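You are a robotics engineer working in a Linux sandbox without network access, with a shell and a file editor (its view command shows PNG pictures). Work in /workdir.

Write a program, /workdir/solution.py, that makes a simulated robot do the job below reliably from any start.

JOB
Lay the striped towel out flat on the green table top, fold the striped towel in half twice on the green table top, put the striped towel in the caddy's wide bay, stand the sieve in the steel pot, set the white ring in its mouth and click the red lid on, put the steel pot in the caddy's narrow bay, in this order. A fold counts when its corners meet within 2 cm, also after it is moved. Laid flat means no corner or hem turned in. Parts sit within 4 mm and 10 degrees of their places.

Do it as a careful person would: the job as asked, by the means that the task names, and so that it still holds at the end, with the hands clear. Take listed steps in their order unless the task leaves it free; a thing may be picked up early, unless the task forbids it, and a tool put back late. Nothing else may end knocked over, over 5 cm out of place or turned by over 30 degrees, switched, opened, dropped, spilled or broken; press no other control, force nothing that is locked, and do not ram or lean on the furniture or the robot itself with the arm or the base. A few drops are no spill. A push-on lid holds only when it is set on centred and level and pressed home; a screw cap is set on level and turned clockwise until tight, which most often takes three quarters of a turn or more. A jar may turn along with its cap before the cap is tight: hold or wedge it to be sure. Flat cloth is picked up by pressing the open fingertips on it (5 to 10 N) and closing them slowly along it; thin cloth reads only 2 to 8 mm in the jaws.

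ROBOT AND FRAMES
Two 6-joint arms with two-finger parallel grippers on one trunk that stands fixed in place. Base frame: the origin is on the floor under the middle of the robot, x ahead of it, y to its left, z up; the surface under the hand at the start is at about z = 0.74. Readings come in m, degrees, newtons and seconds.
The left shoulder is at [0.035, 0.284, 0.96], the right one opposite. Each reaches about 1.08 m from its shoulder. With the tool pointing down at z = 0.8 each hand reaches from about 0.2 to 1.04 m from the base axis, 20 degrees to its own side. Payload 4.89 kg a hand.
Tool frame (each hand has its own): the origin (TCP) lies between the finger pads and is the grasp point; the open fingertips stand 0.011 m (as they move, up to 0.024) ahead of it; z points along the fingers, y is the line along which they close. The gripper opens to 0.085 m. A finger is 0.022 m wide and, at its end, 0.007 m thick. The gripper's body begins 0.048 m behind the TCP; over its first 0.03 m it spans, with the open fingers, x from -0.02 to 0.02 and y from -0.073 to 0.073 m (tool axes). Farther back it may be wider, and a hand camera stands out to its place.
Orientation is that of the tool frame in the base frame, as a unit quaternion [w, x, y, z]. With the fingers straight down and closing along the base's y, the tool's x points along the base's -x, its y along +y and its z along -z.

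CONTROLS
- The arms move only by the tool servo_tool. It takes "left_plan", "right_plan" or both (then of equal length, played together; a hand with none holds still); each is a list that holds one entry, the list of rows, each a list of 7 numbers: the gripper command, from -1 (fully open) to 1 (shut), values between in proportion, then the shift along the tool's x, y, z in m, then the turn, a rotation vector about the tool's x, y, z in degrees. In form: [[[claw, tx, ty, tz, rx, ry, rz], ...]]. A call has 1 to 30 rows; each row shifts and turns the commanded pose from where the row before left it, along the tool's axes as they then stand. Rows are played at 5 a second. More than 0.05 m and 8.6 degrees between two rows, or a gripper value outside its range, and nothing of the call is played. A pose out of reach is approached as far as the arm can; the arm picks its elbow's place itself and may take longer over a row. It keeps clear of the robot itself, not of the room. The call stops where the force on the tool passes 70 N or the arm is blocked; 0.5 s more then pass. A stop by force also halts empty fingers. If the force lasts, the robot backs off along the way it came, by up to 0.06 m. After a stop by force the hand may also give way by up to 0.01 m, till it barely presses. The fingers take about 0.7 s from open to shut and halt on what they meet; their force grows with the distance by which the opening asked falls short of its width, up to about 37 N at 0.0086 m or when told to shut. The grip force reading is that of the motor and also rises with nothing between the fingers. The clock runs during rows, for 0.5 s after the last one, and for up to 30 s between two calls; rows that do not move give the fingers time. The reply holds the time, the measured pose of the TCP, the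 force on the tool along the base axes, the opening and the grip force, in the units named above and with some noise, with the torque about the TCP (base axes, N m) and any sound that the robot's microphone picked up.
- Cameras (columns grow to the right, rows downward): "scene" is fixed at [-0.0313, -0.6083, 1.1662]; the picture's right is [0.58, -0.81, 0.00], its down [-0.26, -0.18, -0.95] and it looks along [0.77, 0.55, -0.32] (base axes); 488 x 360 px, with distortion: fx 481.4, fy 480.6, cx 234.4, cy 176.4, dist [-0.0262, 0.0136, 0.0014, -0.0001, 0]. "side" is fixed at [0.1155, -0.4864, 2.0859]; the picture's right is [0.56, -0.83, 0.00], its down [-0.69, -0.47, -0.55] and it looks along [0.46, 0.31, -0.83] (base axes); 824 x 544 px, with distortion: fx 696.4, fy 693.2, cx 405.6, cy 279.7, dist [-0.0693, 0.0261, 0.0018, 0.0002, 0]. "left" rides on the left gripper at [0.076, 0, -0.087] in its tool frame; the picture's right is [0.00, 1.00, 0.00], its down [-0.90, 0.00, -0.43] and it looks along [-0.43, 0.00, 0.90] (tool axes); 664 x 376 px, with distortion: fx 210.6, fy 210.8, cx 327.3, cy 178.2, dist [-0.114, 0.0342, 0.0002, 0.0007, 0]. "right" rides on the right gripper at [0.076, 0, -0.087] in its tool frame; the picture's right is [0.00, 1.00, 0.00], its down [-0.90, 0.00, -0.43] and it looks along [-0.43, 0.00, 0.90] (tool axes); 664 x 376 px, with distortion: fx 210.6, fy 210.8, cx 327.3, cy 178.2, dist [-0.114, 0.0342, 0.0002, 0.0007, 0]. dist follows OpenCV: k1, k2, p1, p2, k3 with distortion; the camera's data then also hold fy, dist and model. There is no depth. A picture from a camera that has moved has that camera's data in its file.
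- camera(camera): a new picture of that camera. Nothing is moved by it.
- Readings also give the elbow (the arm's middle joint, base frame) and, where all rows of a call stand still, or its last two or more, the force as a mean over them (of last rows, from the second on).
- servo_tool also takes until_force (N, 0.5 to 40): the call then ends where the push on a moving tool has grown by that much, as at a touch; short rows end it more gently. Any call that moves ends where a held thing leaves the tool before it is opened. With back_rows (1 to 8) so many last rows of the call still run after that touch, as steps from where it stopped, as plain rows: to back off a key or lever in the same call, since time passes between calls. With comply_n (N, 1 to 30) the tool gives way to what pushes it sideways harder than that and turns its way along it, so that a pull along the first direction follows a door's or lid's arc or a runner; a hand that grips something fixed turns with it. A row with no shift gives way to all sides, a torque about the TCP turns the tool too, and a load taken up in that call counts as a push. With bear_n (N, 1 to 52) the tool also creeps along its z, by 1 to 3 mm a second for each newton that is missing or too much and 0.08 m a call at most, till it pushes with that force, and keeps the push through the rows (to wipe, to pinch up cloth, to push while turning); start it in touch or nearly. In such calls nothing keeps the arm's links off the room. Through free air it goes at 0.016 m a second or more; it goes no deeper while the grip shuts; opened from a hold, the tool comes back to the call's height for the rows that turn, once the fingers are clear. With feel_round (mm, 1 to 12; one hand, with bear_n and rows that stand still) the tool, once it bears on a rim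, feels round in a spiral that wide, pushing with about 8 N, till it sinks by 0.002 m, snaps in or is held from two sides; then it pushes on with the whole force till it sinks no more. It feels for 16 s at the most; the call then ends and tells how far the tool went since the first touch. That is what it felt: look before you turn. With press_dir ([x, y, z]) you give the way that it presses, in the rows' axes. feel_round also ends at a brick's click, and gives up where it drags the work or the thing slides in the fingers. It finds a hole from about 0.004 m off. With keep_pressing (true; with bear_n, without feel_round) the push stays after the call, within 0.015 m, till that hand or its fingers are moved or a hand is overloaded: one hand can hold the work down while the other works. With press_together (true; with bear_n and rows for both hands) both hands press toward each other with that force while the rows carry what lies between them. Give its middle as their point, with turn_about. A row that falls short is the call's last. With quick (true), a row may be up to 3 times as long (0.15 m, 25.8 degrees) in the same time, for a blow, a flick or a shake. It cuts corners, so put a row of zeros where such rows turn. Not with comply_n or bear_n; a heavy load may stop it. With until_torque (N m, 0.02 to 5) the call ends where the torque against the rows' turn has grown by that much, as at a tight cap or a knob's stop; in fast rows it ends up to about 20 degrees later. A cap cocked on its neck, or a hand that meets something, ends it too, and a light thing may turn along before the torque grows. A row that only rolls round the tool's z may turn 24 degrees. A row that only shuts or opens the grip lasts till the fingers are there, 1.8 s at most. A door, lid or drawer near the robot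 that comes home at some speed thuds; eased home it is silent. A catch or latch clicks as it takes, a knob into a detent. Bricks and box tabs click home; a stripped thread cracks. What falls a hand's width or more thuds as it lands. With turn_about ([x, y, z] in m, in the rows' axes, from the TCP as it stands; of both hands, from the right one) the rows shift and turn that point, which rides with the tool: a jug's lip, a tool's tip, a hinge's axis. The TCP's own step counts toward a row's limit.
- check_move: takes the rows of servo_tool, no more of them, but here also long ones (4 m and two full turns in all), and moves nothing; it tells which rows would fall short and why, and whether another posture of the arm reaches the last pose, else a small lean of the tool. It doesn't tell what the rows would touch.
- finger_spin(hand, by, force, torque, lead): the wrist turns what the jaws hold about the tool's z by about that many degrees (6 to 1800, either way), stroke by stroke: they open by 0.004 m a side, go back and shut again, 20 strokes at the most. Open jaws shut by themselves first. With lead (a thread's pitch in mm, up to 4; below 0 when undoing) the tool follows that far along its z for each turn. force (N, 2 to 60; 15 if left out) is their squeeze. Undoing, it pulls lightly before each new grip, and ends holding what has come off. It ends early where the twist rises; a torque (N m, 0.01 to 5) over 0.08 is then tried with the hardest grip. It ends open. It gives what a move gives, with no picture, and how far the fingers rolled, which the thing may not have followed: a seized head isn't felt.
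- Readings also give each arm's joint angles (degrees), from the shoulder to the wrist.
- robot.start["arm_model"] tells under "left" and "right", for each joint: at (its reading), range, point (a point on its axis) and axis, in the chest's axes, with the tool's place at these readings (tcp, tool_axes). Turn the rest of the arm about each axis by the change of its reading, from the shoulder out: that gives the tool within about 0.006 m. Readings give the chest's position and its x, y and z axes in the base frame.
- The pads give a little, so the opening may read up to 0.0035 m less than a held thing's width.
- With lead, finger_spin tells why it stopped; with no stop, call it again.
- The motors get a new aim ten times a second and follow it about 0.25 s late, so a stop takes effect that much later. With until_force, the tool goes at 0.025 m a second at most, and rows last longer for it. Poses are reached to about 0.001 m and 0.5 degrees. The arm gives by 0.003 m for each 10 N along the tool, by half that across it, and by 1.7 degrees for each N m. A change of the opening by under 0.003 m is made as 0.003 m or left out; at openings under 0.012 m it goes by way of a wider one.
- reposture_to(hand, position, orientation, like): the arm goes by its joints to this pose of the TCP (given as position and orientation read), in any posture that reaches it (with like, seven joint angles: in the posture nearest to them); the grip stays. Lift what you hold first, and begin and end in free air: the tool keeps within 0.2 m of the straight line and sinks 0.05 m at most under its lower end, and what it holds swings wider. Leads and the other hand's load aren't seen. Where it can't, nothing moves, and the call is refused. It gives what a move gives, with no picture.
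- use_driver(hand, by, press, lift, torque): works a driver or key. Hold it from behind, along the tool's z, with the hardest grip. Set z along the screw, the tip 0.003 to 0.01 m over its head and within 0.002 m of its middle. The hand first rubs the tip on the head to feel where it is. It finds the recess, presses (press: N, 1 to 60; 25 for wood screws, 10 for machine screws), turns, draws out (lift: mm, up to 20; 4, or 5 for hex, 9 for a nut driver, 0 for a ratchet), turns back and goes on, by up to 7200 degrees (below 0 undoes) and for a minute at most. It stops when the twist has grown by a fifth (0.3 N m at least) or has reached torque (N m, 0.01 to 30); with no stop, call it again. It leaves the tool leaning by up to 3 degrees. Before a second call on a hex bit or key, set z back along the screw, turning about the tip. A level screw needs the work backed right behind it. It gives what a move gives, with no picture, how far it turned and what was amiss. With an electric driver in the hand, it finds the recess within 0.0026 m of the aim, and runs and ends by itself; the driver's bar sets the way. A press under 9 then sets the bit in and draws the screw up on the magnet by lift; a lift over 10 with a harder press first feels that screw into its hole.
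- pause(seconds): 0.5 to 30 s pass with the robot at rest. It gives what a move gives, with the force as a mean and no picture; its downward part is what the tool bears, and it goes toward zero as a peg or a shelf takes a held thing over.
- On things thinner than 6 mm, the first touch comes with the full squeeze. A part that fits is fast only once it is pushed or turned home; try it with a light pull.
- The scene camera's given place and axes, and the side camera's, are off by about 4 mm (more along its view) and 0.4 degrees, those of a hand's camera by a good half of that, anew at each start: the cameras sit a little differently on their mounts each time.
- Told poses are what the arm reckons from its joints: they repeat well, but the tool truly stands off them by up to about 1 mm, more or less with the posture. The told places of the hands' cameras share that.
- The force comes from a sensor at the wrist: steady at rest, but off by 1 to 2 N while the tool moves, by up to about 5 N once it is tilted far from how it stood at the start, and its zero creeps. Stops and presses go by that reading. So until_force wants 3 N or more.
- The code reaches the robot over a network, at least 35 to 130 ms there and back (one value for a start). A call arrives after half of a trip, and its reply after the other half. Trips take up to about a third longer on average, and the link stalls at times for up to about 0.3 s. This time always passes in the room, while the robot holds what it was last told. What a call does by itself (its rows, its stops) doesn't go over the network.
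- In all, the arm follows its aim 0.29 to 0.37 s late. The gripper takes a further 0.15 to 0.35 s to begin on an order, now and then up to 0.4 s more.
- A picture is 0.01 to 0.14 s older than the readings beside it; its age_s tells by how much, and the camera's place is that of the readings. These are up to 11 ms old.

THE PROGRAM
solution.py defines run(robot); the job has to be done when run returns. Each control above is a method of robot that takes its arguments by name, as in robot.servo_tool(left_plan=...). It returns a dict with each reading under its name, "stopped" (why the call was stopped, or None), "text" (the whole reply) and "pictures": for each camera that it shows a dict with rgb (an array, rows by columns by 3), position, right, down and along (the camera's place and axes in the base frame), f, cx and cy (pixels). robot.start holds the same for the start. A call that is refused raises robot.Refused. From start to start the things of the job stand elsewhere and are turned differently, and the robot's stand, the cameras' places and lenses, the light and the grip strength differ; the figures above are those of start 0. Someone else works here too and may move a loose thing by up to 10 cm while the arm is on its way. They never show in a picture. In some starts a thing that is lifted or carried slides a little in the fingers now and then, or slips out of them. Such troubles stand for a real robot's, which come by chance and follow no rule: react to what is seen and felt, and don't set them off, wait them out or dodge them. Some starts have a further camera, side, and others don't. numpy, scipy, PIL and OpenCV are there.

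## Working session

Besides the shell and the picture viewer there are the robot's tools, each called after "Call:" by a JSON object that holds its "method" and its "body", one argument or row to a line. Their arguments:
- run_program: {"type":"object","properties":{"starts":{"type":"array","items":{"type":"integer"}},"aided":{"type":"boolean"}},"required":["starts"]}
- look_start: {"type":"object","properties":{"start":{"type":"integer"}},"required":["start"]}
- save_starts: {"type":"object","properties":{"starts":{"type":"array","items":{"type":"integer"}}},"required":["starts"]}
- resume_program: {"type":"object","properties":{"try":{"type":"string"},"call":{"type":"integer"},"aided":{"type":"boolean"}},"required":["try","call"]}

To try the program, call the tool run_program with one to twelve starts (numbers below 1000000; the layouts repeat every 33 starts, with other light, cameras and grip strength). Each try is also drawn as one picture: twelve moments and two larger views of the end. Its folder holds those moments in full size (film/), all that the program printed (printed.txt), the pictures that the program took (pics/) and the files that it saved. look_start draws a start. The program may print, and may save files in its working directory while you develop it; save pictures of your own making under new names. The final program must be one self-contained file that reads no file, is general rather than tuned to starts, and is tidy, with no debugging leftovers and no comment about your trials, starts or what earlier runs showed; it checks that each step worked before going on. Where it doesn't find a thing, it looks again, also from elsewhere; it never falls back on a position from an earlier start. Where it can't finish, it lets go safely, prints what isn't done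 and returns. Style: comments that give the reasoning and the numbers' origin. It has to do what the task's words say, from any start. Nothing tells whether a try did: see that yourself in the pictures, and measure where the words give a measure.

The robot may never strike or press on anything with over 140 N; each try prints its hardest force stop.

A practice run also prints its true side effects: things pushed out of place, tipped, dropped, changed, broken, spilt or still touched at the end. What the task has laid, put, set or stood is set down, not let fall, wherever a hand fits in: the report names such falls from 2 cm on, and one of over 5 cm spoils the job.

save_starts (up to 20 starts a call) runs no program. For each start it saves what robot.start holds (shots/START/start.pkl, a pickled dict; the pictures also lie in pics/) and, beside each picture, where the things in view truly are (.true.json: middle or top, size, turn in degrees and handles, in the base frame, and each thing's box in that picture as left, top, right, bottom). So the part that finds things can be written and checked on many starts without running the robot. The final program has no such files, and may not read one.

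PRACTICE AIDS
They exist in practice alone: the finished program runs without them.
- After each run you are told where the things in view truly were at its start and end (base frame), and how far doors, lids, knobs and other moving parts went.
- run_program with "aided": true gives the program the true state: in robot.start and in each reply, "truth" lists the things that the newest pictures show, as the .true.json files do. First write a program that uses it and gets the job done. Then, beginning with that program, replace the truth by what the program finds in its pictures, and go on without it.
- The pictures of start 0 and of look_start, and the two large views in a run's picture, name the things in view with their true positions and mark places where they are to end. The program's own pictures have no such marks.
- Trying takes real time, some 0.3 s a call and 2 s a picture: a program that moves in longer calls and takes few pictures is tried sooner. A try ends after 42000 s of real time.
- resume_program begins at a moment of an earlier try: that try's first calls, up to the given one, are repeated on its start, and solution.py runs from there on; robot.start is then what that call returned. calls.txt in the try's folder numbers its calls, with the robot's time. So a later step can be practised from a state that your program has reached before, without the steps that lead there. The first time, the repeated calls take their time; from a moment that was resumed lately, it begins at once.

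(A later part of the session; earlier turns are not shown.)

```bash
cd /workdir; cat src/a_geom.py src/b_move.py
```

```text
import cv2
import numpy as np
from scipy.spatial.transform import Rotation

# ----------------------------------------------------------------------------------------------
# Geometry. Lengths are in m, angles in degrees, all in the base frame.
# ----------------------------------------------------------------------------------------------

HANDS = ("left", "right")
TABLE_Z = 0.74                     # given with the task; every contact with the top is made by force
UP = np.array([0.0, 0.0, 1.0])
DOWN = np.diag([-1.0, 1.0, -1.0])  # fingers down, closing along y, camera on the robot's side
OPEN = 0.085

# From the arm model: where each arm's first axis meets shoulder height, the sideways offset of the
# wrist, the two wrist links (the second with the hand), the upper arm and the forearm.
ARM_BASE = {"left": np.array([0.06, 0.42, 0.96]), "right": np.array([0.06, -0.42, 0.96])}
WRIST_OFFSET, WRIST_LINK, HAND_LENGTH = 0.127, 0.1, 0.242
UPPER_ARM, FOREARM = 0.425, 0.392
ARM_SPAN = 0.805                   # keeps the elbow some 20 degrees short of straight


class Trouble(Exception):
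    """A step can't be finished; the text says what is amiss."""


def unit(v):
    v = np.asarray(v, float)
    return v / max(np.linalg.norm(v), 1e-9)


def dist(a, b):
    return float(np.linalg.norm(np.asarray(a, float) - np.asarray(b, float)))


def heading(deg):
    return np.array([np.cos(np.radians(deg)), np.sin(np.radians(deg))])


def bearing(v):
    return float(np.degrees(np.arctan2(v[1], v[0])))


def across(v):
    """v turned a quarter turn anticlockwise."""
    return np.array([-v[1], v[0]])


def wrap(deg, period=360.0):
    return (deg + period / 2) % period - period / 2


def at(xy, z):
    return np.array([xy[0], xy[1], z], float)


def turn(axis, deg):
    return Rotation.from_rotvec(unit(axis) * np.radians(deg)).as_matrix()


def hand_axes(yaw=0.0, lean=0.0, toward=None):
    """Fingers down, turned by yaw, then leant so that they point to the bearing `toward`.

    Without `toward` the lean is about the closing line, which keeps both fingertips level.
    """
    h = heading(yaw if toward is None else toward)
    return turn([h[1], -h[0], 0], lean) @ turn(UP, yaw) @ DOWN


def tip_length(opening):
    """How far the fingertips stand ahead of the TCP: a 57 mm link, fitted to 0.011 and 0.024."""
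    s = opening / 2 / 0.057 - 0.11
    return 0.024 - 0.057 * (1 - np.sqrt(1 - s * s))


def radial(hand, p):
    return bearing(np.asarray(p)[:2] - ARM_BASE[hand][:2])


def arm_heading(hand, p):
    """The bearing of upper arm and forearm; the wrist stands off their plane, toward the other arm."""
    swing = np.degrees(np.arcsin(min(1.0, WRIST_OFFSET / dist(p[:2], ARM_BASE[hand][:2]))))
    return radial(hand, p) + (swing if hand == "left" else -swing)


def arm_plane(hand, p, axes):
    """For a pose of the TCP: the way from shoulder to wrist, and the wrist's link, as (ahead, up)."""
    wrist = np.asarray(p) - HAND_LENGTH * axes[:, 2]
    along = heading(arm_heading(hand, wrist))
    link = unit(np.cross(axes[:, 2], at(across(along), 0)))
    return [np.array([v[:2] @ along, v[2]]) for v in (wrist - ARM_BASE[hand] - WRIST_LINK * link, link)]


def reaches(hand, p, axes, spare=0.0):
    """Whether upper arm and forearm span the way to the wrist for this pose of the TCP."""
    return dist(arm_plane(hand, p, axes)[0], 0) < ARM_SPAN + spare


def wrist_pitch(hand, p, axes):
    """The angle of the wrist's first joint for this pose of the TCP; the joint ends at 273 degrees."""
    way, link = arm_plane(hand, p, axes)
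    span = dist(way, 0)
    inner = np.arccos(min(1, (FOREARM ** 2 + span ** 2 - UPPER_ARM ** 2) / (2 * FOREARM * span)))
    return 90 - bearing(way) + np.degrees(inner) + bearing(link)


def within_reach(hand, p, axes, spare=0.0):
    """The axes, leant away from the shoulder by as little as it takes to get to p."""
    pivot = at(-across(heading(radial(hand, p))), 0)
    for lean in range(90):
        if reaches(hand, p, turn(pivot, lean) @ axes, spare):
            return turn(pivot, lean) @ axes
    return axes


def carry_pose(hand, p, yaw=0.0):
    """The most upright pose at p."""
    return np.array(p, float), within_reach(hand, p, hand_axes(yaw))


def view_pose(hand, xy, height):
    """The most upright pose that points at xy on the table from as far off as `height` is."""
    pivot = at(-across(heading(radial(hand, xy))), 0)
    for lean in range(60):
        axes = turn(pivot, lean) @ DOWN
        p = at(xy, TABLE_Z) - (height - TABLE_Z) * axes[:, 2]
        if reaches(hand, p, axes):
            break
    return p, axes


def tilt_and_yaw(hand, p, axes):
    """An orientation as its tilt from straight down (a rotation vector) and its yaw. The last joint
    turns 175 degrees to each side of the arm's own heading, so the yaw is counted from there."""
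    tilt = unit(np.cross(-UP, axes[:, 2])) * np.arccos(np.clip(-axes[2, 2], -1, 1))
    upright = Rotation.from_rotvec(-tilt).as_matrix() @ axes
    ahead = arm_heading(hand, p)
    return tilt, ahead + wrap(bearing(upright[:, 1]) - 90 - ahead)


def project(picture, points):
    """Pixels of points in a picture; NaN behind the camera or far outside its field."""
    d = np.asarray(points, float) - picture["position"]
    depth = d @ picture["along"]
    depth = np.where(depth > 1e-3, depth, np.nan)
    x, y = d @ picture["right"] / depth, d @ picture["down"] / depth
    k1, k2, p1, p2, k3 = picture["dist"]
    r2 = x * x + y * y
    k = np.where(r2 < 4.5, 1 + r2 * (k1 + r2 * (k2 + r2 * k3)), np.nan)
    u = x * k + 2 * p1 * x * y + p2 * (r2 + 2 * x * x)
    v = y * k + p1 * (r2 + 2 * y * y) + 2 * p2 * x * y
    return np.stack([picture["cx"] + picture["f"] * u, picture["cy"] + picture["fy"] * v], -1)


# ----------------------------------------------------------------------------------------------
# Moving
# ----------------------------------------------------------------------------------------------

class To:
    """A waypoint. What is left out stays as it is; `rows` is the least time, in fifths of a second."""

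    def __init__(self, p=None, axes=None, opening=None, rows=1):
        self.p, self.axes, self.opening, self.rows = p, axes, opening, rows


class Arms:
    """Turns waypoints in the base frame into servo_tool's rows and keeps the latest readings."""

    def __init__(self, robot):
        self.robot, self.reply = robot, robot.start
        self.aim = {h: self.pose(h) for h in HANDS}
        self.opening = {h: min(OPEN, self.width(h)) for h in HANDS}
        self.opening = {h: 0.0 if self.reply[h + '_gripper_force'] > 20 else self.opening[h] for h in HANDS}  #DBG

    def pose(self, hand):
        w, x, y, z = self.reply[hand + "_orientation"]
        return np.array(self.reply[hand + "_position"]), Rotation.from_quat([x, y, z, w]).as_matrix()

    def width(self, hand):
        return self.reply[hand + "_gripper_width"]

    def force(self, hand):
        return np.array(self.reply.get(hand + "_mean force", self.reply[hand + "_ft_force"]))

    def heard(self):
        return " ".join(line for line in self.reply["text"].splitlines() if line.startswith("heard"))

    def picture(self, camera):
        reply = self.robot.camera(camera=camera)
        dbg_picture(camera, reply)  #DBG
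        if _DBG['n'] < 3: log('camera keys', list(reply))  #DBG
        self.reply = {**self.reply, **reply}
        return reply["pictures"][camera]

    def pause(self, seconds=0.5):
        self.reply = self.robot.pause(seconds=seconds)
        dbg_call(self, 'pause', HANDS)  #DBG

    def rows(self, ways, quick):
        """The rows for {hand: [To, ...]}, with the hands' legs in step; the aims go along with them.

        Tilt and yaw are blended apart, which keeps the wrist off its stop, and wherever a pose on the
        way would be out of reach the hand leans until it isn't.
        """
        # A little under servo_tool's limits of 0.05 m and 8.6 degrees a row; quick rows may be longer.
        step, swing = (0.09, 20.0) if quick else (0.045, 8.3)
        rows = {h: [] for h in ways}

        def play(goals):
            spins = {h: Rotation.from_matrix(self.aim[h][1].T @ g[1]).as_rotvec(degrees=True) for h, g in goals.items()}
            count = max(1, int(np.ceil(max(dist(s, 0) for s in spins.values()) / swing)))
            for hand, (p, axes, opening) in goals.items():
                shift, now = (p - self.aim[hand][0]) / count, self.aim[hand][1]
                for width in np.linspace(self.opening[hand], opening, count + 1)[1:]:
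                    claw = np.clip(1 - 2 * width / OPEN, -1, 1)
                    rows[hand].append([float(v) for v in (claw, *(now.T @ shift), *(spins[hand] / count))])
                    now = now @ Rotation.from_rotvec(spins[hand] / count, degrees=True).as_matrix()
                self.aim[hand], self.opening[hand] = (p, axes), opening

        for i in range(max(map(len, ways.values()))):
            legs, count = {}, 1
            for hand, way in ways.items():
                to = way[i] if i < len(way) else To()
                start = (*self.aim[hand], self.opening[hand])
                end = [old if new is None else np.asarray(new, float) for old, new in zip(start, (to.p, to.axes, to.opening))]
                legs[hand] = [np.hstack([p, *tilt_and_yaw(hand, p, axes), width]) for p, axes, width in (start, end)]
                change = legs[hand][1] - legs[hand][0]
                twist = np.hypot(np.degrees(dist(change[3:6], 0)), change[6])
                count = max(count, to.rows, int(np.ceil(max(dist(change[:3], 0) / step, 1.1 * twist / swing))))
            for part in np.linspace(0, 1, count + 1)[1:]:
                goals = {}
                for hand, (start, end) in legs.items():
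                    x = start + part * (end - start)
                    axes = Rotation.from_rotvec(x[3:6]).as_matrix() @ hand_axes(x[6])
                    goals[hand] = x[:3], within_reach(hand, x[:3], axes, spare=0.006), x[7]
                play(goals)
        return rows

    def move(self, ways, **options):
        """Plays {hand: [To, ...]}. True if nothing cut the move short."""
        rows = self.rows(ways, options.get("quick"))
        whole = True
        for first in range(0, len(next(iter(rows.values()))), 30):
            plans = {h + "_plan": [r[first:first + 30]] for h, r in rows.items()}
            self.reply = self.robot.servo_tool(**plans, **options)
            dbg_call(self, f'{len(next(iter(plans.values()))[0])} rows {options or ""}', ways)  #DBG
            if self.reply["stopped"] or "out of reach" in self.reply["text"]:
                whole = False
                break
        for hand in ways:
            # Rows go on from the robot's last aim, not from the reading, so the aim is only taken
            # from the reading where the two have parted by more than the arm's lag.
            p, axes = self.pose(hand)
            off = dist(p, self.aim[hand][0])
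            twist = np.degrees(Rotation.from_matrix(axes.T @ self.aim[hand][1]).magnitude())
            if "bear_n" in options:
                self.aim[hand] = p + 0.0003 * options["bear_n"] * axes[:, 2], self.aim[hand][1]
            elif not whole or off > 0.008 or twist > 3:
                self.aim[hand] = p, axes
                whole = False
        return whole
```

```bash
cd /workdir; cat src/c_see.py
```

```text
# ----------------------------------------------------------------------------------------------
# Seeing the table: a hand camera's picture is redrawn as a map of a level plane.
# ----------------------------------------------------------------------------------------------

# Where the open gripper stands in its own camera's picture (left half; the right is its mirror).
OWN_FINGER = np.array([(0, 376), (0, 362), (122, 262), (172, 246), (226, 198), (263, 198),
                       (263, 252), (246, 292), (262, 303), (332, 303), (332, 376)])


def disc(radius_px):
    size = 2 * int(round(radius_px)) + 1
    return cv2.getStructuringElement(cv2.MORPH_ELLIPSE, (size, size))


def grow(mask, radius_px):
    return cv2.dilate(mask.astype(np.uint8), disc(radius_px)) > 0


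def shrink(mask, radius_px):
    return cv2.erode(mask.astype(np.uint8), disc(radius_px)) > 0


def blobs(mask, least_px):
    count, labels, stats, _ = cv2.connectedComponentsWithStats(mask.astype(np.uint8))
    return [labels == i for i in range(1, count) if stats[i, cv2.CC_STAT_AREA] >= least_px]


def outline(mask):
    """The (row, column) pixels round the mask's largest blob."""
    contours, _ = cv2.findContours(mask.astype(np.uint8), cv2.RETR_EXTERNAL, cv2.CHAIN_APPROX_NONE)
    return max(contours, key=cv2.contourArea)[:, 0, ::-1]


def filled(mask):
    out = np.zeros(mask.shape, np.uint8)
    contours, _ = cv2.findContours(mask.astype(np.uint8), cv2.RETR_EXTERNAL, cv2.CHAIN_APPROX_NONE)
    cv2.drawContours(out, contours, -1, 1, -1)
    return out > 0


class Map:
    """A picture redrawn on the plane at height z; rows run along x, columns along y.

    Colours are judged by logarithms of channel ratios, taken relative to the table's own colour,
    which drops out brightness, shadows and the camera's colour cast.
    """

    def __init__(self, picture, z=TABLE_Z + 0.002, box=(0.5, 1.26, -0.56, 0.86), cell=0.002, jaws_open=True):
        self.origin, self.cell = np.array([box[0], box[2]]), cell
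        self.eye = np.asarray(picture["position"], float)
        xs, ys = np.arange(box[0], box[1], cell), np.arange(box[2], box[3], cell)
        self.xy = np.stack(np.meshgrid(xs, ys, indexing="ij"), -1)
        points = np.dstack([self.xy, np.full(self.xy.shape[:2], z)])
        uv = np.nan_to_num(project(picture, points), nan=-9).astype(np.float32)
        rgb = picture["rgb"]
        free = np.ones(rgb.shape[:2], np.uint8)
        mirror = np.array([rgb.shape[1] - 9, 0]) + OWN_FINGER * [-1, 1]
        for side in (OWN_FINGER, mirror) if jaws_open else ():
            cv2.fillPoly(free, [side.astype(np.int32)], 0)
        self.seen = shrink(cv2.remap(free, uv, None, cv2.INTER_NEAREST), 1)
        self.rgb = cv2.remap(rgb, uv, None, cv2.INTER_LINEAR)
        green, warm, light = self.tones(self.rgb)
        g, w, li = self.tones(rgb)
        top = (g > 0.1) & (w < 0.25) & (li > np.log(50)) & (free > 0)
        if top.sum() < 500:
            top = free > 0
        self.green = green / max(np.median(g[top]), 0.1)    # 1 on the table, 0 on grey and blue
        self.warm = warm - np.median(w[top])                # red over blue
        self.light = light - np.median(li[top])
        self.table = self.seen & (self.green > 0.5) & (np.abs(self.warm) < 0.27)
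        self.brass = (self.green > 0.55) & (self.warm > 0.27)
        self.red = (self.green < -1.2) & (self.warm > 0.7)

    @staticmethod
    def tones(rgb):
        r, g, b = np.moveaxis(np.log(cv2.GaussianBlur(rgb.astype(np.float32), (0, 0), 0.6) + 4), -1, 0)
        return g - (r + b) / 2, r - b, (r + g + b) / 3

    def px(self, metres):
        return metres / self.cell

    def place(self, pixels):
        return self.origin + np.asarray(pixels) * self.cell

    def sample(self, layer, xy):
        """The layer's values at places (any shape, last axis x and y)."""
        i = np.rint((np.asarray(xy) - self.origin) / self.cell).astype(int)
        return layer[np.clip(i[..., 0], 0, layer.shape[0] - 1), np.clip(i[..., 1], 0, layer.shape[1] - 1)]

    def cloth(self):
        """What is white or blue, or a stain on white; specks and lines under 4 mm are left out."""
        # Stains are as warm as wood or yellow cloth, but under 4 cm across.
        others = blobs(self.seen & (self.warm > 0.36), 0.0015 / self.cell ** 2)
        cloth = ((self.green < 0.5) | (self.light > 0.4) | (self.warm < -0.33)) & self.seen & (self.light > -0.75)
        if others:
            cloth &= ~grow(np.any(others, 0), self.px(0.002))
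        return grow(shrink(cloth, self.px(0.002)), self.px(0.002)) & cloth

    def front_edge(self, y):
        """The x of the table's front edge near y. The camera has to be over the table: from in front,
        the edge's face and the shelf below it would be taken for the top."""
        top = self.top() & self.table & (np.abs(self.xy[..., 1] - y) < 0.2)
        return float(np.percentile(self.xy[top.argmax(0), 0, 0][top.any(0)], 30)) - self.cell / 2

    def top(self):
        """The table top with all that stands on it: the hull of the large green patches."""
        patches = blobs(shrink(self.table, self.px(0.006)), 0.01 / self.cell ** 2)
        out = np.zeros(self.table.shape, np.uint8)
        if patches:
            points = np.argwhere(grow(np.any(patches, 0), self.px(0.006)))[:, ::-1]
            cv2.fillConvexPoly(out, cv2.convexHull(points.astype(np.int32)), 1)
        return out > 0


# ----------------------------------------------------------------------------------------------
# Seeing the towel
# ----------------------------------------------------------------------------------------------

# Measured on the flat towel: its size, and the band that holds the two blue stripes, as distances
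# from a short hem.
TOWEL_LONG, TOWEL_SHORT = 0.40, 0.27
STRIPES = (0.025, 0.053)


def patch(us, vs):
    return np.array([(u, v) for u in us for v in vs]) / 1000


class Corner:
    """A corner of the towel, with the directions in which its short and its long hem leave it."""

    def __init__(self, xy, short, long, score):
        self.xy, self.short, self.long, self.score = xy, short, long, score
        self.inward = unit(short + long)


class Towel:
    """The towel's silhouette in a map: the blob of cloth that has most blue."""

    def __init__(self, view):
        self.view = view
        top = view.top()
        cloth = view.cloth() & top
        self.blue = cloth & (view.warm < -0.25) & (view.green < 0.6)
        # In a heap the stripes may all be hidden; then the largest bright blob is taken.
        bright = cloth & (view.light > 0.25)
        worth = [((b & self.blue).sum() + 0.02 * (b & bright).sum(), b) for b in blobs(cloth, 0.004 / view.cell ** 2)]
        merit, best = max(worth, key=lambda w: w[0], default=(0, None))
        self.found = merit * view.cell ** 2 > 1e-4
        if not self.found:
            return
        self.mask = filled(best)
        self.blue &= self.mask
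        self.white = self.mask & ~self.blue
        self.bare = view.seen & ~self.mask
        self.rim = view.place(outline(self.mask))
        self.area = self.mask.sum() * view.cell ** 2
        self.centre = view.xy[self.mask].mean(0)
        self.whole = not (grow(self.mask, 4) & ~view.seen).any()
        self.obstacles = shrink(top & view.seen & ~view.table & ~grow(self.mask, view.px(0.008)), 1)

    def share(self, layer, origin, u, v, points):
        """The share of a patch (in the axes u and v from origin) that lies on the layer."""
        return float(self.view.sample(layer, origin + points[:, :1] * u + points[:, 1:] * v).mean())

    def corners(self):
        """Corners on the silhouette, best first.

        A corner shows a white hem, then the stripes running out at the long hem, and table along
        both hems. That pattern is tried at every convex place of the rim, in every direction and
        mirrored; the product of the parts' shares is the score.
        """
        inner = np.arange(5, 30, 6)
        parts = [(self.white, patch(inner, (5, 10, 15, 20)), 1.0),
                 (self.blue, patch(inner, (28, 31, 46, 49)), 0.85),
                 (self.white, patch(inner, (59, 65)), 1.0),
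                 (self.bare, patch(np.arange(-2, 32, 6), (-5, -10)), 1.0),
                 (self.bare, patch((-5, -10), np.arange(0, 54, 7)), 1.0)]
        ring = np.array([heading(a) for a in range(0, 360, 20)]) * 0.012
        convex = self.view.sample(self.mask, self.rim[:, None] + ring).mean(1) < 0.42
        spots = self.rim[convex]
        angles = np.arange(0, 360, 6)
        u = np.array([heading(a) for a in angles] * 2)
        v = np.array([heading(a + side) for side in (90, -90) for a in angles])
        score = np.ones((len(spots), len(u)))
        for layer, points, full in parts:
            offsets = points[None, :, :1] * u[:, None] + points[None, :, 1:] * v[:, None]
            score *= np.minimum(1, self.view.sample(layer, spots[:, None, None] + offsets).mean(-1) / full)
        out = []
        while score.size and score.max() > 0.3:
            i = score.max(1).argmax()
            near = np.linalg.norm(spots - spots[i], axis=1) < 0.03
            best = score[i].max()
            # Neighbouring places and directions that fit about as well are averaged.
            same = (u @ u[score[i].argmax()] > 0.9) & (v @ v[score[i].argmax()] > 0.9)
            weight = np.maximum(score - 0.85 * best, 0) * near[:, None] * same
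            short = unit(weight.sum(0) @ u)
            out.append(Corner(weight.sum(1) @ spots / weight.sum(), short, unit(weight.sum(0) @ v), best))
            score[near] = 0
        return out

    def tip(self, xy):
        """A place on the rim as a makeshift corner that points away from the cloth round it."""
        near = self.view.xy[self.mask & (np.linalg.norm(self.view.xy - xy, axis=-1) < 0.04)]
        inward = bearing(near.mean(0) - xy)
        return Corner(np.asarray(xy, float), heading(inward - 45), heading(inward + 45), 0.0)

    def tips(self):
        """The silhouette's outermost places, farthest from its middle first."""
        places = [self.rim[(self.rim @ heading(a)).argmax()] for a in range(0, 360, 45)]
        return [self.tip(p) for p in sorted(places, key=lambda p: -dist(p, self.centre))]

    def stripe_run(self, corner):
        """How much of the two stripes runs on unbroken from a corner; 1 is the whole short hem."""
        _, labels = cv2.connectedComponents(self.blue.astype(np.uint8), connectivity=4)
        points = patch((10, 20, 30), np.arange(22, 58, 2))
        own = np.unique(self.view.sample(labels, corner.xy + points[:, :1] * corner.short + points[:, 1:] * corner.long))
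        run = (self.view.xy[np.isin(labels, own[own > 0])] - corner.xy) @ corner.short
        counts = np.histogram(run, np.arange(0.01, TOWEL_SHORT - 0.02, 0.01))[0]
        return float(np.minimum(1, counts / max(1, 0.85 * np.median(counts[:8]))).mean())

    def long_hems(self, corners):
        """Pairs (left, right) of corners with a straight long hem between them, best first.

        The far end need not look like a corner: it is enough that the silhouette comes to a point
        there. Of two flaps, the one whose stripes are whole lies on top and lifts off freely.
        """
        out = []
        for c in corners:
            if c.score < 0.45:
                continue
            reach = (self.rim - c.xy) @ c.long
            reach[np.abs((self.rim - c.xy) @ c.short) > 0.065] = 0
            ends = [e for e in corners if abs(dist(e.xy, c.xy) - TOWEL_LONG) < 0.025 and e.score > 0.45
                    and unit(e.xy - c.xy) @ c.long > 0.98 and e.long @ c.long < -0.9]
            end = ends[0] if ends else self.tip(self.rim[reach.argmax()])
            along = unit(end.xy - c.xy)
            inward = across(along) * np.sign(across(along) @ c.short)
            covered = self.share(self.mask, c.xy, along, inward, patch(np.arange(30, 350, 10), (18,)))
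            striped = self.share(self.blue, end.xy, -along, inward, patch(np.arange(15, 70, 3), (0, 6, 12, 18)))
            log('   cand', c.xy, round(c.score, 2), dist(end.xy, c.xy), covered, striped, self.stripe_run(c))  #DBG
            # An end that shows stripes may be curled in further than one that doesn't.
            if not (-0.06 if striped > 0.07 else -0.03) < dist(end.xy, c.xy) - TOWEL_LONG < 0.04 or covered < 0.9:
                continue
            end = Corner(end.xy, inward, -along, end.score)
            merit = 0.2 * c.score + end.score + 6 * self.stripe_run(c) + 0.2 * (striped > 0.07)
            # The hem that trailed behind in the last lay is the near one, and the likelier to be clean.
            merit += 0.4 * (inward[0] > 0.9) - 30 * max(0, TOWEL_LONG + 0.005 - dist(end.xy, c.xy)) * (end.score > 0)
            if abs(along[1]) > 0.3:
                out.append((merit, sorted((c, end), key=lambda k: -k.xy[1])))
        return [pair for _, pair in sorted(out, key=lambda o: -o[0])]

    def frame(self):
        """The corners of the four-sided figure fitted to the rim: near right, near left, far left,
        far right. Lines are fitted to the middle of each side, as the corners are blurred."""
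        box = cv2.boxPoints(cv2.minAreaRect((self.rim * 1000).astype(np.float32))).astype(float) / 1000
        box = box[np.argsort([bearing(p - box.mean(0)) % 360 for p in box])][[2, 1, 0, 3]]
        lines = []
        for a, b in zip(box, np.roll(box, -1, 0)):
            u = unit(b - a)
            along, off = (self.rim - a) @ u / dist(a, b), np.abs((self.rim - a) @ across(u))
            side = self.rim[(along > 0.05) & (along < 0.95) & (off < 0.025)]
            if len(side) < 5:
                return box
            ux, uy, x, y = cv2.fitLine((side * 1000).astype(np.float32), cv2.DIST_L1, 0, 0.01, 0.01).ravel()
            if abs(u @ [ux, uy]) < 0.8:
                return box
            lines.append((across([ux, uy]), across([ux, uy]) @ [x, y] / 1000))
        return np.array([np.linalg.solve([m[0], n[0]], [m[1], n[1]]) for m, n in zip(lines[-1:] + lines, lines)], float)

    def misfit(self):
        """How far the rim falls short of the fitted figure, anywhere along it."""
        frame = self.frame()
        sides = np.concatenate([np.linspace(a, b, 30) for a, b in zip(frame, np.roll(frame, -1, 0))])
        return np.linalg.norm(sides[:, None] - self.rim, axis=-1).min(1).max()

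    def shaped(self, layers):
        """Whether the silhouette is that of the flat towel (1 layer) or of a neat fold (2 or 4).
        A hem that misses its mate by 2 cm makes the folded side 1 cm longer."""
        frame = self.frame()
        sides = np.sort(np.linalg.norm(frame - np.roll(frame, -1, 0), axis=1))
        # Blur adds some 4 mm all round, and the towel stays a little stretched where it is laid.
        wanted = 1.03 * np.repeat([TOWEL_SHORT / min(layers, 2), TOWEL_LONG / max(layers / 2, 1)], 2)
        over = {1: (0.012, 0.012), 2: (0.008, 0.015), 4: (0.011, 0.0095)}[layers]
        log('shape?', layers, sides.astype(float), self.misfit(), self.recess())  #DBG
        fits = (sides > wanted - 0.014).all() and (sides < wanted + np.repeat(over, 2)).all()
        return fits and self.misfit() < (0.009 if layers == 1 else 0.013) and (layers < 4 or self.recess() < 0.016)

    def open_end(self):
        """The direction in which the twice folded towel has its hems: that of its stripes."""
        a, b, c, d = self.frame()
        length = unit(max((b + c - a - d, c + d - a - b), key=np.linalg.norm))
        return length if ((self.view.xy[self.blue] - self.centre) @ length).sum() > 0 else -length

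    def recess(self):
        """How far the top layer of the twice folded towel ends short of those under it, at either side."""
        axes = np.array([self.open_end(), across(self.open_end())]).T
        cloth, blue = [(self.view.xy[layer] - self.centre) @ axes for layer in (self.mask, self.blue)]
        gaps = []
        for side in (-0.045, 0.045):
            ends = [points[np.abs(points[:, 1] - side) < 0.015, 0] for points in (cloth, blue)]
            if not all(map(len, ends)):
                return np.inf
            gaps.append(np.percentile(ends[0], 99.5) - np.percentile(ends[1], 98) - STRIPES[0])
        return max(gaps)


def mount_error(picture, p, axes):
    """How far a hand camera sits off its told place, as (right, down), from a picture of the shut jaws.
    It is some 2 mm, and a fold would double that. The slit between the grey pads gives the one
    direction, and the edge where they end, 13.5 mm behind the TCP, the other."""
    pads_end = p + axes @ [0.011, 0, -0.0135]
    u, v = project(picture, pads_end)
    grey = cv2.GaussianBlur(picture["rgb"].mean(2).astype(np.float32), (0, 0), 0.7)

    def mean(columns, rows):
        return cv2.remap(grey, *np.float32(np.meshgrid(columns, rows)), cv2.INTER_LINEAR).mean()

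    steps, rows = np.arange(-14, 14, 0.25), v - np.arange(14, 27)
    slit = max(u + steps, key=lambda c: min(mean(c - 3, rows), mean(c + 3, rows)) - mean(c, rows))
    columns = slit + np.array([-8, -6, -4, 4, 6, 8])
    end = max(v + steps, key=lambda r: mean(columns, r - 1) - mean(columns, r + 1))
    return np.array([u - slit, v - end]) * ((pads_end - picture["position"]) @ picture["along"]) / picture["f"]


def corner_near(picture, guess, pointing, z, front):
    """From a close picture: the corner of the cloth near `guess` that points along `pointing`, or None."""
    box = (guess[0] - 0.08, guess[0] + 0.08, guess[1] - 0.08, guess[1] + 0.08)
    view = Map(picture, z, box, cell=0.001, jaws_open=False)
    # The steel things are as grey as the cloth, so only the patch that lies behind the corner counts.
    behind = np.linalg.norm(view.xy - guess + 0.025 * unit(pointing), axis=-1) < 0.02
    cloth = max(blobs(view.cloth() & (view.xy[..., 0] > front), 0.0005 / view.cell ** 2), key=lambda b: (b & behind).sum(), default=None)
    if cloth is None:
        return None
    cloth &= np.linalg.norm(view.xy - guess, axis=-1) < 0.045
    if not cloth.any():
        return None
    points = view.xy[cloth]
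    reach = points @ unit(pointing)
    # Blur rounds the corner off by about 2 mm.
    corner = points[reach > reach.max() - 0.0015].mean(0) + 0.002 * unit(pointing)
    # Round a true corner about a quarter is cloth, and most of the rest is bare table.
    ring = corner + 0.012 * np.array([heading(a) for a in range(0, 360, 10)])
    bare = view.sample(view.table, ring) | (ring[:, 0] < front + 0.002)
    dbg_corner(view, cloth, guess, corner, bare.mean())  #DBG
    return corner if bare.mean() > 0.4 and dist(corner, guess) < 0.04 else None


def edge_near(picture, front, y):
    """From a close picture taken over the table: the x of its front edge at y, or `front` if it is hidden."""
    view = Map(picture, TABLE_Z, (front - 0.015, front + 0.015, y - 0.01, y + 0.01), cell=0.0005, jaws_open=False)
    on_top = view.table.mean(1) > 0.5
    # The floor's colour bleeds 2 mm into the top's.
    return front - 0.017 + view.cell * (~on_top).sum() if on_top[-6:].all() and not on_top[2:8].any() else front
```

```bash
cd /workdir; sed -n 1,380p src/d_towel.py
```

```text
# ----------------------------------------------------------------------------------------------
# Handling the towel
# ----------------------------------------------------------------------------------------------

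INSET = 0.018       # from the corner along the hem, so that the 22 mm finger is wholly on the cloth
LAYER = 0.002       # the towel's thickness
PRESSED = 0.0007    # and what is left of that under a fingertip or in the jaws
OVERHANG = {1: 0.019, 2: 0.0205, 4: 0.0235}     # over the table's edge, by layers; 0.04 would hang straight down
LEAST_GRIP = {1: 0.001, 2: 0.0021, 4: 0.0033}   # a little under what the jaws read on that many layers
GAP = 0.005         # between the table's edge and the fingertips that take the overhang
ABOVE = 0.012       # the fingertips' height over the cloth when they let a hem go
RIGHT_HANDS_REACH = 0.24    # the y up to which the right arm keeps 7 cm from the parked left one
AHEAD = np.array([1.0, 0.0])
PARKED = {"left": To((0.6, 0.42, 1.02), DOWN, OPEN), "right": To((0.62, -0.25, 1.02), DOWN, OPEN)}


def tip_pose(xy, height, axes, opening=0.0):
    """The pose at which the fingertips' middle is over xy, and their lowest edge `height` over the table."""
    below = 0.011 * abs(axes[2, 0]) + (opening / 2 + 0.007) * abs(axes[2, 1])
    return at(xy, TABLE_Z + height + below) - tip_length(opening) * axes[:, 2], axes


def table_lean(hand, places, yaw):
    """The least lean about the closing line that brings the fingertips to the places, or None. A lean
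    that lowers the hand's camera is kept to 22 degrees, which leaves it 7 cm up, clear of the caddy."""
    for lean in sorted(range(-44, 23, 2), key=abs):
        if all(reaches(hand, *tip_pose(xy, 0.01, hand_axes(yaw, lean))) for xy in places):
            return lean
    return None


def low_pose(hand, xy, height, yaw, opening=0.0):
    """Fingertips level, `height` over xy, and as upright as the reach allows."""
    p, axes = tip_pose(xy, height, hand_axes(yaw, table_lean(hand, [xy], yaw) or 0))
    return tip_pose(xy, height, within_reach(hand, p, axes), opening)


def hem_pose(hand, xy, height, lean, pointing, side):
    """For holding a hem by its faces: the fingers lean toward `pointing` (at 90 degrees they are level)
    and close in that same upright plane. `side` puts the camera on the right (1) or on the left (-1).
    A lean back toward the robot is given up as far as the reach demands."""
    while True:
        axes = hand_axes(bearing(pointing) + 90 * side, lean, bearing(pointing))
        p = at(xy, TABLE_Z + height) - tip_length(0) * axes[:, 2]
        if lean >= 30 or reaches(hand, p, axes):
            return p, within_reach(hand, p, axes)
        lean += 1


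class Hold:
    """Where a hand takes a near hem by its faces: `inset` in from the right (side 1) or left (-1) corner."""

    def __init__(self, hand, side, inset):
        self.hand, self.side, self.inset = hand, side, inset


class Pinch:
    """A place to pinch cloth. The inner finger comes down at `anchor` and stays there, so that the
    rest of the towel isn't pulled; the other comes down further along `outward` and sweeps in."""

    def __init__(self, hand, anchor, outward, opening, slack=45):
        self.hand, self.anchor, self.opening = hand, np.asarray(anchor, float), opening
        self.level = 0.0        # of what the cloth lies on, over the table
        # Of the two yaws that close along `outward`, first the one with the camera away from the other hand.
        ahead = radial(hand, anchor) + (20 if hand == "right" else -20)
        square = ahead + wrap(bearing(outward) - 90 - ahead, 180)
        away = square + wrap(radial(hand, anchor) - square, 180)
        # Where reach is short, the closing line is turned so that the lean is away from the shoulder.
        yaws = [square + np.sign(away - square) * min(given, abs(away - square)) for given in range(0, slack + 1, 5)]
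        for self.yaw in [y for yaw in yaws for y in (yaw, yaw - 180 * np.sign(yaw - ahead)) if abs(y - ahead) < 160]:
            side = heading(self.yaw + 90)
            self.outward = side if side @ outward > 0 else -side
            self.lean = table_lean(hand, [self.anchor, self.anchor + self.outward * opening / 2], self.yaw)
            if self.lean is not None:
                break

    def possible(self):
        return self.lean is not None

    def ready(self):
        """The pose with the open fingertips just over the cloth."""
        axes = hand_axes(self.yaw, self.lean)
        return tip_pose(self.anchor + self.outward * self.opening / 2, self.level + 0.005, axes, self.opening)


def hem_pinch(hand, place, outward, bite):
    """A pinch that takes `bite` of the hem at `place`; the outer finger starts just off the cloth."""
    return Pinch(hand, place - bite * outward, outward, bite + 0.006)


def hem_pinches(ends, bite=0.034):
    """Pinches for both hands at the left and the right end of a long hem."""
    left, right = ends
    along = unit(left.xy - right.xy)
    outward = -across(along) * np.sign(across(along) @ (left.short + right.short))
    return [hem_pinch(h, c.xy - s * along * (INSET if c.score else INSET + 0.005), outward, bite)
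            for h, c, s in zip(HANDS, ends, (1, -1))]


def corner_pinch(hand, corner):
    """A pinch that straddles a corner 2.2 cm in from its tip, where it is as wide as the jaws."""
    centre, side = corner.xy + 0.022 * corner.inward, across(corner.inward)
    side = side * np.sign(side @ heading(radial(hand, centre)))
    pinch = Pinch(hand, centre, side, 0.044, slack=90)
    pinch.anchor = centre - pinch.outward * pinch.opening / 2
    return pinch


LONG_HEM = [Hold("left", -1, INSET), Hold("right", 1, INSET)]


def facing(hand, yaw, direction, wanted):
    """The yaw that turns a direction in the held cloth as wanted, as far as the wrist comfortably goes."""
    ahead = 20 if hand == "right" else -10
    return ahead + np.clip(wrap(yaw + bearing(wanted) - bearing(direction) - ahead), -125, 125)


class TowelJob:
    def __init__(self, arms, find_caddy):
        self.arms, self.find_caddy = arms, find_caddy
        self.front = self.right = self.left = None      # the free part of the table
        self.middle = None                              # where the towel is laid out
        self.mount_errors = {}
        self.pinched = True         # whether the towel was last held by a pinch
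        self.further = 0.0          # how much further than usual a hem is drawn over the edge
        self.bite = None            # how deep the hem that was taken there lies in the jaws

    def travel(self, ways):
        """Moves empty hands; those that are low first rise over the tallest thing on the table."""
        clear = TABLE_Z + 0.13
        now = {h: self.arms.aim[h][0] for h in ways}
        if any(p[2] < clear - 0.01 for p in now.values()):
            ways = {h: [To(at(now[h], max(now[h][2], clear)))] + way for h, way in ways.items()}
        return self.arms.move(ways, quick=True)

    def park(self, *hands):
        away = [h for h in hands if dist(self.arms.aim[h][0], PARKED[h].p) > 0.01 or self.arms.opening[h] < OPEN]
        if away:
            self.travel({h: [PARKED[h]] for h in away})

    # ---- looking

    def view(self, near, hand="left", height=1.05, park=True, layers=1):
        """A map from above. It is clear of the fingers from 0.19 behind `near` to 0.18 ahead of it."""
        ways = {h: [PARKED[h]] for h in HANDS if h != hand and park}
        self.travel({hand: [To(*view_pose(hand, near, height), OPEN), To()], **ways})
        return Map(self.arms.picture(hand), TABLE_Z + layers * LAYER)

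    def close_up(self, hand):
        """A picture with the camera's place corrected. The hand's first one has to show its empty jaws shut."""
        picture = self.arms.picture(hand)
        if hand not in self.mount_errors:
            self.mount_errors[hand] = mount_error(picture, *self.arms.pose(hand))
            log('mount', hand, self.mount_errors[hand])  #DBG
        return {**picture, "position": picture["position"] + self.mount_errors[hand] @ [picture["right"], picture["down"]]}

    def look(self, near, height=1.05, layers=1):
        """The towel as seen from above, from higher up or elsewhere if it isn't wholly in view."""
        lookouts = [(0.8, 0.25), (0.85, -0.15), (0.9, 0.1)]
        for attempt in range(5):
            hand = "right" if near[1] < 0 else "left"
            towel = Towel(self.view(near, hand, height + 0.03 * attempt, layers=layers))
            dbg_towel(towel)  #DBG
            if towel.found and (towel.whole or attempt >= 3):
                return towel
            if towel.found:
                near = (towel.rim.min(0) + towel.rim.max(0)) / 2
                near[0] = min(near[0] - 0.02 * attempt, 0.92)
            elif lookouts:
                near = lookouts.pop(0)
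        raise Trouble("the towel wasn't found on the table")

    def survey(self):
        """Finds the towel, the table's front edge and the free stretch between the other things."""
        seen = [Towel(Map(self.arms.robot.start["pictures"][h])) for h in HANDS]
        near = max((t for t in seen if t.found), key=lambda t: t.area, default=None)
        near = np.array([0.85, 0.2]) if near is None else near.centre
        towel = self.look(np.array([min(near[0] - 0.06, 0.86), near[1]]))
        things = towel.view.xy[sum(blobs(towel.obstacles, 0.0004 / towel.view.cell ** 2), np.zeros_like(towel.mask))]
        self.front = self.view((0.78, towel.centre[1]), height=1.0, layers=0).front_edge(towel.centre[1])
        ys = things[(things[:, 0] > self.front + 0.02) & (things[:, 0] < self.front + 0.4), 1]
        self.right = max(ys[ys < towel.centre[1]], default=towel.centre[1] - 0.3)
        self.left = min(ys[ys > towel.centre[1]], default=towel.centre[1] + 0.3)
        # The right hand is the one short of reach, so the towel goes only 6 cm clear of that side.
        self.middle = np.array([self.front + 0.035 + TOWEL_SHORT / 2, self.right + 0.065 + TOWEL_LONG / 2])
        log('survey', self.front, self.right, self.left, self.middle)  #DBG
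        return towel

    # ---- taking hold and letting go

    def hover(self, *pinches):
        ways = {}
        for pinch in pinches:
            p, axes = pinch.ready()
            ways[pinch.hand] = [To(p - 0.05 * axes[:, 2] + 0.015 * UP, axes, pinch.opening), To()]
        return self.travel(ways)

    def pinch(self, *pinches):
        """From hovering, presses the open fingertips on the cloth and closes them along it. True if
        every hand then holds cloth; if not, all have let go."""
        arms, down, shut = self.arms, {}, {}
        for pinch in pinches:
            p, axes = pinch.ready()
            down[pinch.hand] = [To(p + 0.012 * UP, axes, rows=2), To(p)]
            p = p - 0.004 * UP
            sweep = pinch.opening / 2 * at(pinch.outward, 0)
            # The gripper follows about a row later than the arm, so it is sent off a row earlier.
            shut[pinch.hand] = [To(p), To(), To(opening=0.8 * pinch.opening), To(p - 0.8 * sweep, opening=0, rows=4),
                                To(p - sweep), To(rows=2)]
        hands, self.pinched = list(down), True
        if arms.move(down):
            arms.move(shut, bear_n=7)
            if any(arms.width(h) > 0.012 for h in hands):
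                arms.pause()
            if self.holding(*hands):
                return True
        arms.move({h: [To(arms.aim[h][0] + 0.012 * UP), To(opening=0.04), To(),
                       To(arms.aim[h][0] + 0.06 * UP, rows=2)] for h in hands})
        return False

    def holding(self, *hands):
        """Cloth reads 2 to 8 mm in the jaws (a small loop less), empty jaws 0."""
        return all(0.0005 < self.arms.width(h) < 0.02 and self.arms.opening[h] == 0 for h in hands)

    def let_go(self, outward, length):
        """Opens a little and draws the jaws outward, so that the inner finger lays the held end over."""
        ways = {}
        for hand, direction in outward.items():
            p = self.arms.aim[hand][0] + length * at(direction, 0)
            ways[hand] = [To(opening=0.022), To(), To(p, rows=4), To(p + 0.05 * UP, rows=2)]
        self.arms.move(ways)

    # ---- spreading

    def yaw(self, hand):
        return tilt_and_yaw(hand, *self.arms.aim[hand])[1]

    def trail(self, hand, yaw):
        """Lifts the towel till it hangs free from one hand, then lowers it toward the left, so that
        its lowest corners trail behind. True if the hand still holds it."""
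        arms, x, y = self.arms, self.front + 0.14, self.right + 0.11
        length = 0.42 if hand == "left" else max(0, RIGHT_HANDS_REACH - y)
        top = np.hypot(TOWEL_LONG, TOWEL_SHORT) + 0.04
        now = arms.aim[hand][0]
        way = [To(at(now, max(now[2], TABLE_Z + 0.2)))]
        for part, height in ((0, top), (0.24, top - 0.08), (0.57, top - 0.2), (1, top - 0.36)):
            way.append(To(*carry_pose(hand, (x, y + part * length, TABLE_Z + height), yaw), rows=4))
        arms.move({hand: way})
        return self.holding(hand)

    def put_down(self, trailing=False):
        """With one hand or none left on the towel, it is laid along the table and let go."""
        arms = self.arms
        held = [h for h in HANDS if self.holding(h)]
        held = held[:1]
        self.travel({h: [To(opening=0.04), PARKED[h]] for h in HANDS if h not in held})
        for hand in held:
            if trailing or self.trail(hand, np.clip(self.yaw(hand), -90, 90)):
                xy = np.array([self.front + 0.14, np.clip(arms.aim[hand][0][1], self.right + 0.1, self.left - 0.1)])
                arms.move({hand: [To(*low_pose(hand, xy, 0.04, self.yaw(hand)), rows=4)]})
                self.let_go({hand: AHEAD}, 0.0)

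    def hang_and_trail(self, corner):
        """Lifts the towel by one corner and trails it. The right hand takes a corner of the trailing
        end, the one on the same long hem if it shows, and both lay the towel out."""
        arms = self.arms
        first = corner_pinch("left", corner)
        if not (self.hover(first) and self.pinch(first)):
            return
        yaw = facing("left", first.yaw, corner.inward, (0, -1))
        if not self.trail("left", yaw):
            return self.put_down()
        end = Towel(self.view((self.front + 0.17, self.right + 0.19), "right", 1.0, park=False))
        dbg_towel(end)  #DBG
        if not end.found:
            return self.put_down(trailing=True)
        held = arms.aim["left"][0][:2]
        tip = end.tip(end.rim[end.rim[:, 1].argmin()])
        corners = [c for c in end.corners() if c.score > 0.4 and c.xy[1] < tip.xy[1] + 0.14]
        on_hem = [c for c in corners if c.xy[1] > tip.xy[1] + 0.035 and unit(held - c.xy) @ c.long > 0.8]
        choice = on_hem + [c for c in corners if c.xy[1] < tip.xy[1] + 0.035] + [tip]
        # The hands keep 22 cm apart, and both fingers have to come down on the table.
        pinches = [corner_pinch("right", c) for c in choice if c.xy[1] < held[1] - 0.22 and c.xy[0] > self.front + 0.01]
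        second = next((p for p in pinches if p.possible()), None)
        log('trail', [(c.xy.round(3).tolist(), round(float(c.score), 2)) for c in choice], 'on_hem', len(on_hem), second and (second.yaw, second.lean))  #DBG
        if not (second and self.hover(second) and self.pinch(second) and self.holding("left")):
            return self.put_down(trailing=True)
        self.lay({"left": yaw, "right": second.yaw}, min(dist(arms.aim["left"][0], arms.aim["right"][0]) - 0.03, 0.42))

    def lay(self, yaws, span, bite=0.034, stretch=True):
        """Lifts the towel clear with both hands, pulls it taut between them, lets it hang in front of
        the table and draws it back on over the edge, which combs out what has curled in."""
        arms, end = self.arms, self.middle[0] + TOWEL_SHORT / 2 - bite - 0.45 * ABOVE

        def both(x, height, rows=1):
            places = {h: np.array([x, self.middle[1] + s * span / 2]) for h, s in zip(HANDS, (1, -1))}
            return {h: To(*low_pose(h, places[h], height, yaws[h]), rows=rows) for h in HANDS}

        def play(*stations, **options):
            return arms.move({h: [s[h] for s in stations] for h in HANDS}, **options)

        rise = {h: To(arms.aim[h][0] + max(0, TABLE_Z + 0.12 - arms.aim[h][0][2]) * UP) for h in HANDS}
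        if not (play(rise, both(self.front + 0.1, 0.3, 5)) and self.holding(*HANDS)):
            return self.put_down()
        if stretch:
            span = 0.45
            play(both(self.front + 0.1, 0.3), until_force=3)
            # A hem gives about 4 mm for each newton; all but a little of that is handed back.
            pull = (arms.force("right")[1] - arms.force("left")[1]) / 2
            tips = [arms.aim[h][0] + tip_length(0) * arms.aim[h][1][:, 2] for h in HANDS]
            span = tips[0][1] - tips[1][1] - 0.004 * max(0, pull - 0.7)
            log('span', span, pull)  #DBG
        if not self.holding(*HANDS):
            return self.put_down()
        # Held closer together than a long hem's ends, it would hang too deep to come back on in full.
        out = [both(self.front - 0.07, 0.26), both(self.front - 0.06, 0.1, 4)] if span > 0.32 else [both(self.front + 0.05, 0.42)]
        back = [both(end - 0.11, 0.09, 7), both(end - 0.04, 0.04, 3), both(end, ABOVE, 3)]
        if not (play(*out, *back) and self.holding(*HANDS)):
            return self.put_down()
        self.let_go({h: AHEAD for h in HANDS}, bite + 0.45 * ABOVE)

    def lay_by_faces(self, left, right, inward):
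        """Takes the near hem by its faces and lays the towel out from it. False if it wasn't touched."""
        log('hem', 'faces', left, right)  #DBG
        places = self.take_at_edge(LONG_HEM, [left, right], TOWEL_SHORT * inward, 1)
        if places:
            self.pinched = False
            self.arms.move({k.hand: self.lift(k, p, AHEAD, 0.2) for k, p in zip(LONG_HEM, places)})
            self.lay({"left": -90, "right": 90}, dist(*places), self.bite, stretch=False)
        return places is not None

    def lay_by_hem(self, ends):
        """Takes the two ends of a long hem and lays the towel out from it."""
        left, right = ends
        # Two clean corners a full hem apart need no stretching.
        clean = min(c.score for c in ends) > 0.45 and dist(left.xy, right.xy) > TOWEL_LONG - 0.005
        inward = unit(left.short + right.short)
        if clean and inward[0] > 0.95 and self.in_lane(left.xy, right.xy) and self.lay_by_faces(left.xy, right.xy, inward):
            return
        pinches = hem_pinches(ends)
        log('hem', clean, [(c.xy.round(3).tolist(), round(float(c.score), 2)) for c in ends], [(round(p.yaw), p.lean) for p in pinches])  #DBG
        if all(p.possible() for p in pinches) and self.hover(*pinches) and self.pinch(*pinches):
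            swing = 90 - bearing(left.xy - right.xy)
            self.lay({p.hand: p.yaw + swing for p in pinches}, dist(pinches[0].anchor, pinches[1].anchor), stretch=not clean)

    def in_lane(self, left, right):
        """Whether hands at these two places keep clear of the other things on the table."""
        return self.right + 0.015 < right[1] and left[1] < self.left - 0.015

    def fetch(self, towel):
        """Brings the towel back from the caddy or from among the parts. It is pinched where it is
        widest, at a height that is found by touch, and lifted straight up until it hangs free."""
        arms = self.arms
        depth = cv2.distanceTransform(towel.mask.astype(np.uint8), cv2.DIST_L2, 3)
        widest = towel.view.xy[depth > 0.9 * depth.max()]
        centre = widest[np.linalg.norm(widest - towel.centre, axis=1).argmin()]
        side = across(heading(radial("right", centre)))
        pinch = Pinch("right", centre - 0.022 * side, side, 0.044)
        if not pinch.possible():
            raise Trouble("the towel lies out of reach")
        pinch.level = 0.03
        self.park("left")
        self.hover(pinch)
        p = pinch.ready()[0]
        arms.move({"right": [To(p + 0.04 * UP), To(p - 0.04 * UP)]}, until_force=3)
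        pinch.level += arms.pose("right")[0][2] - p[2] + 0.005
        log('fetch', centre, pinch.level)  #DBG
        if self.pinch(pinch):
            arms.move({"right": [To(*carry_pose("right", at(arms.aim["right"][0], TABLE_Z + 0.48), pinch.yaw))]})
            self.put_down()

    def start_afresh(self, towel):
        """Hangs the towel by a corner and lays it down again; gives it as it then lies."""
        corners = [c for c in towel.corners() + towel.tips()
                   if c.xy[0] > self.front + 0.02 and c.xy[1] > self.right and corner_pinch("left", c).possible()]
        if corners:
            log('hang', corners[0].xy, corners[0].score)  #DBG
            self.hang_and_trail(corners[0])
        else:
            self.fetch(towel)
```

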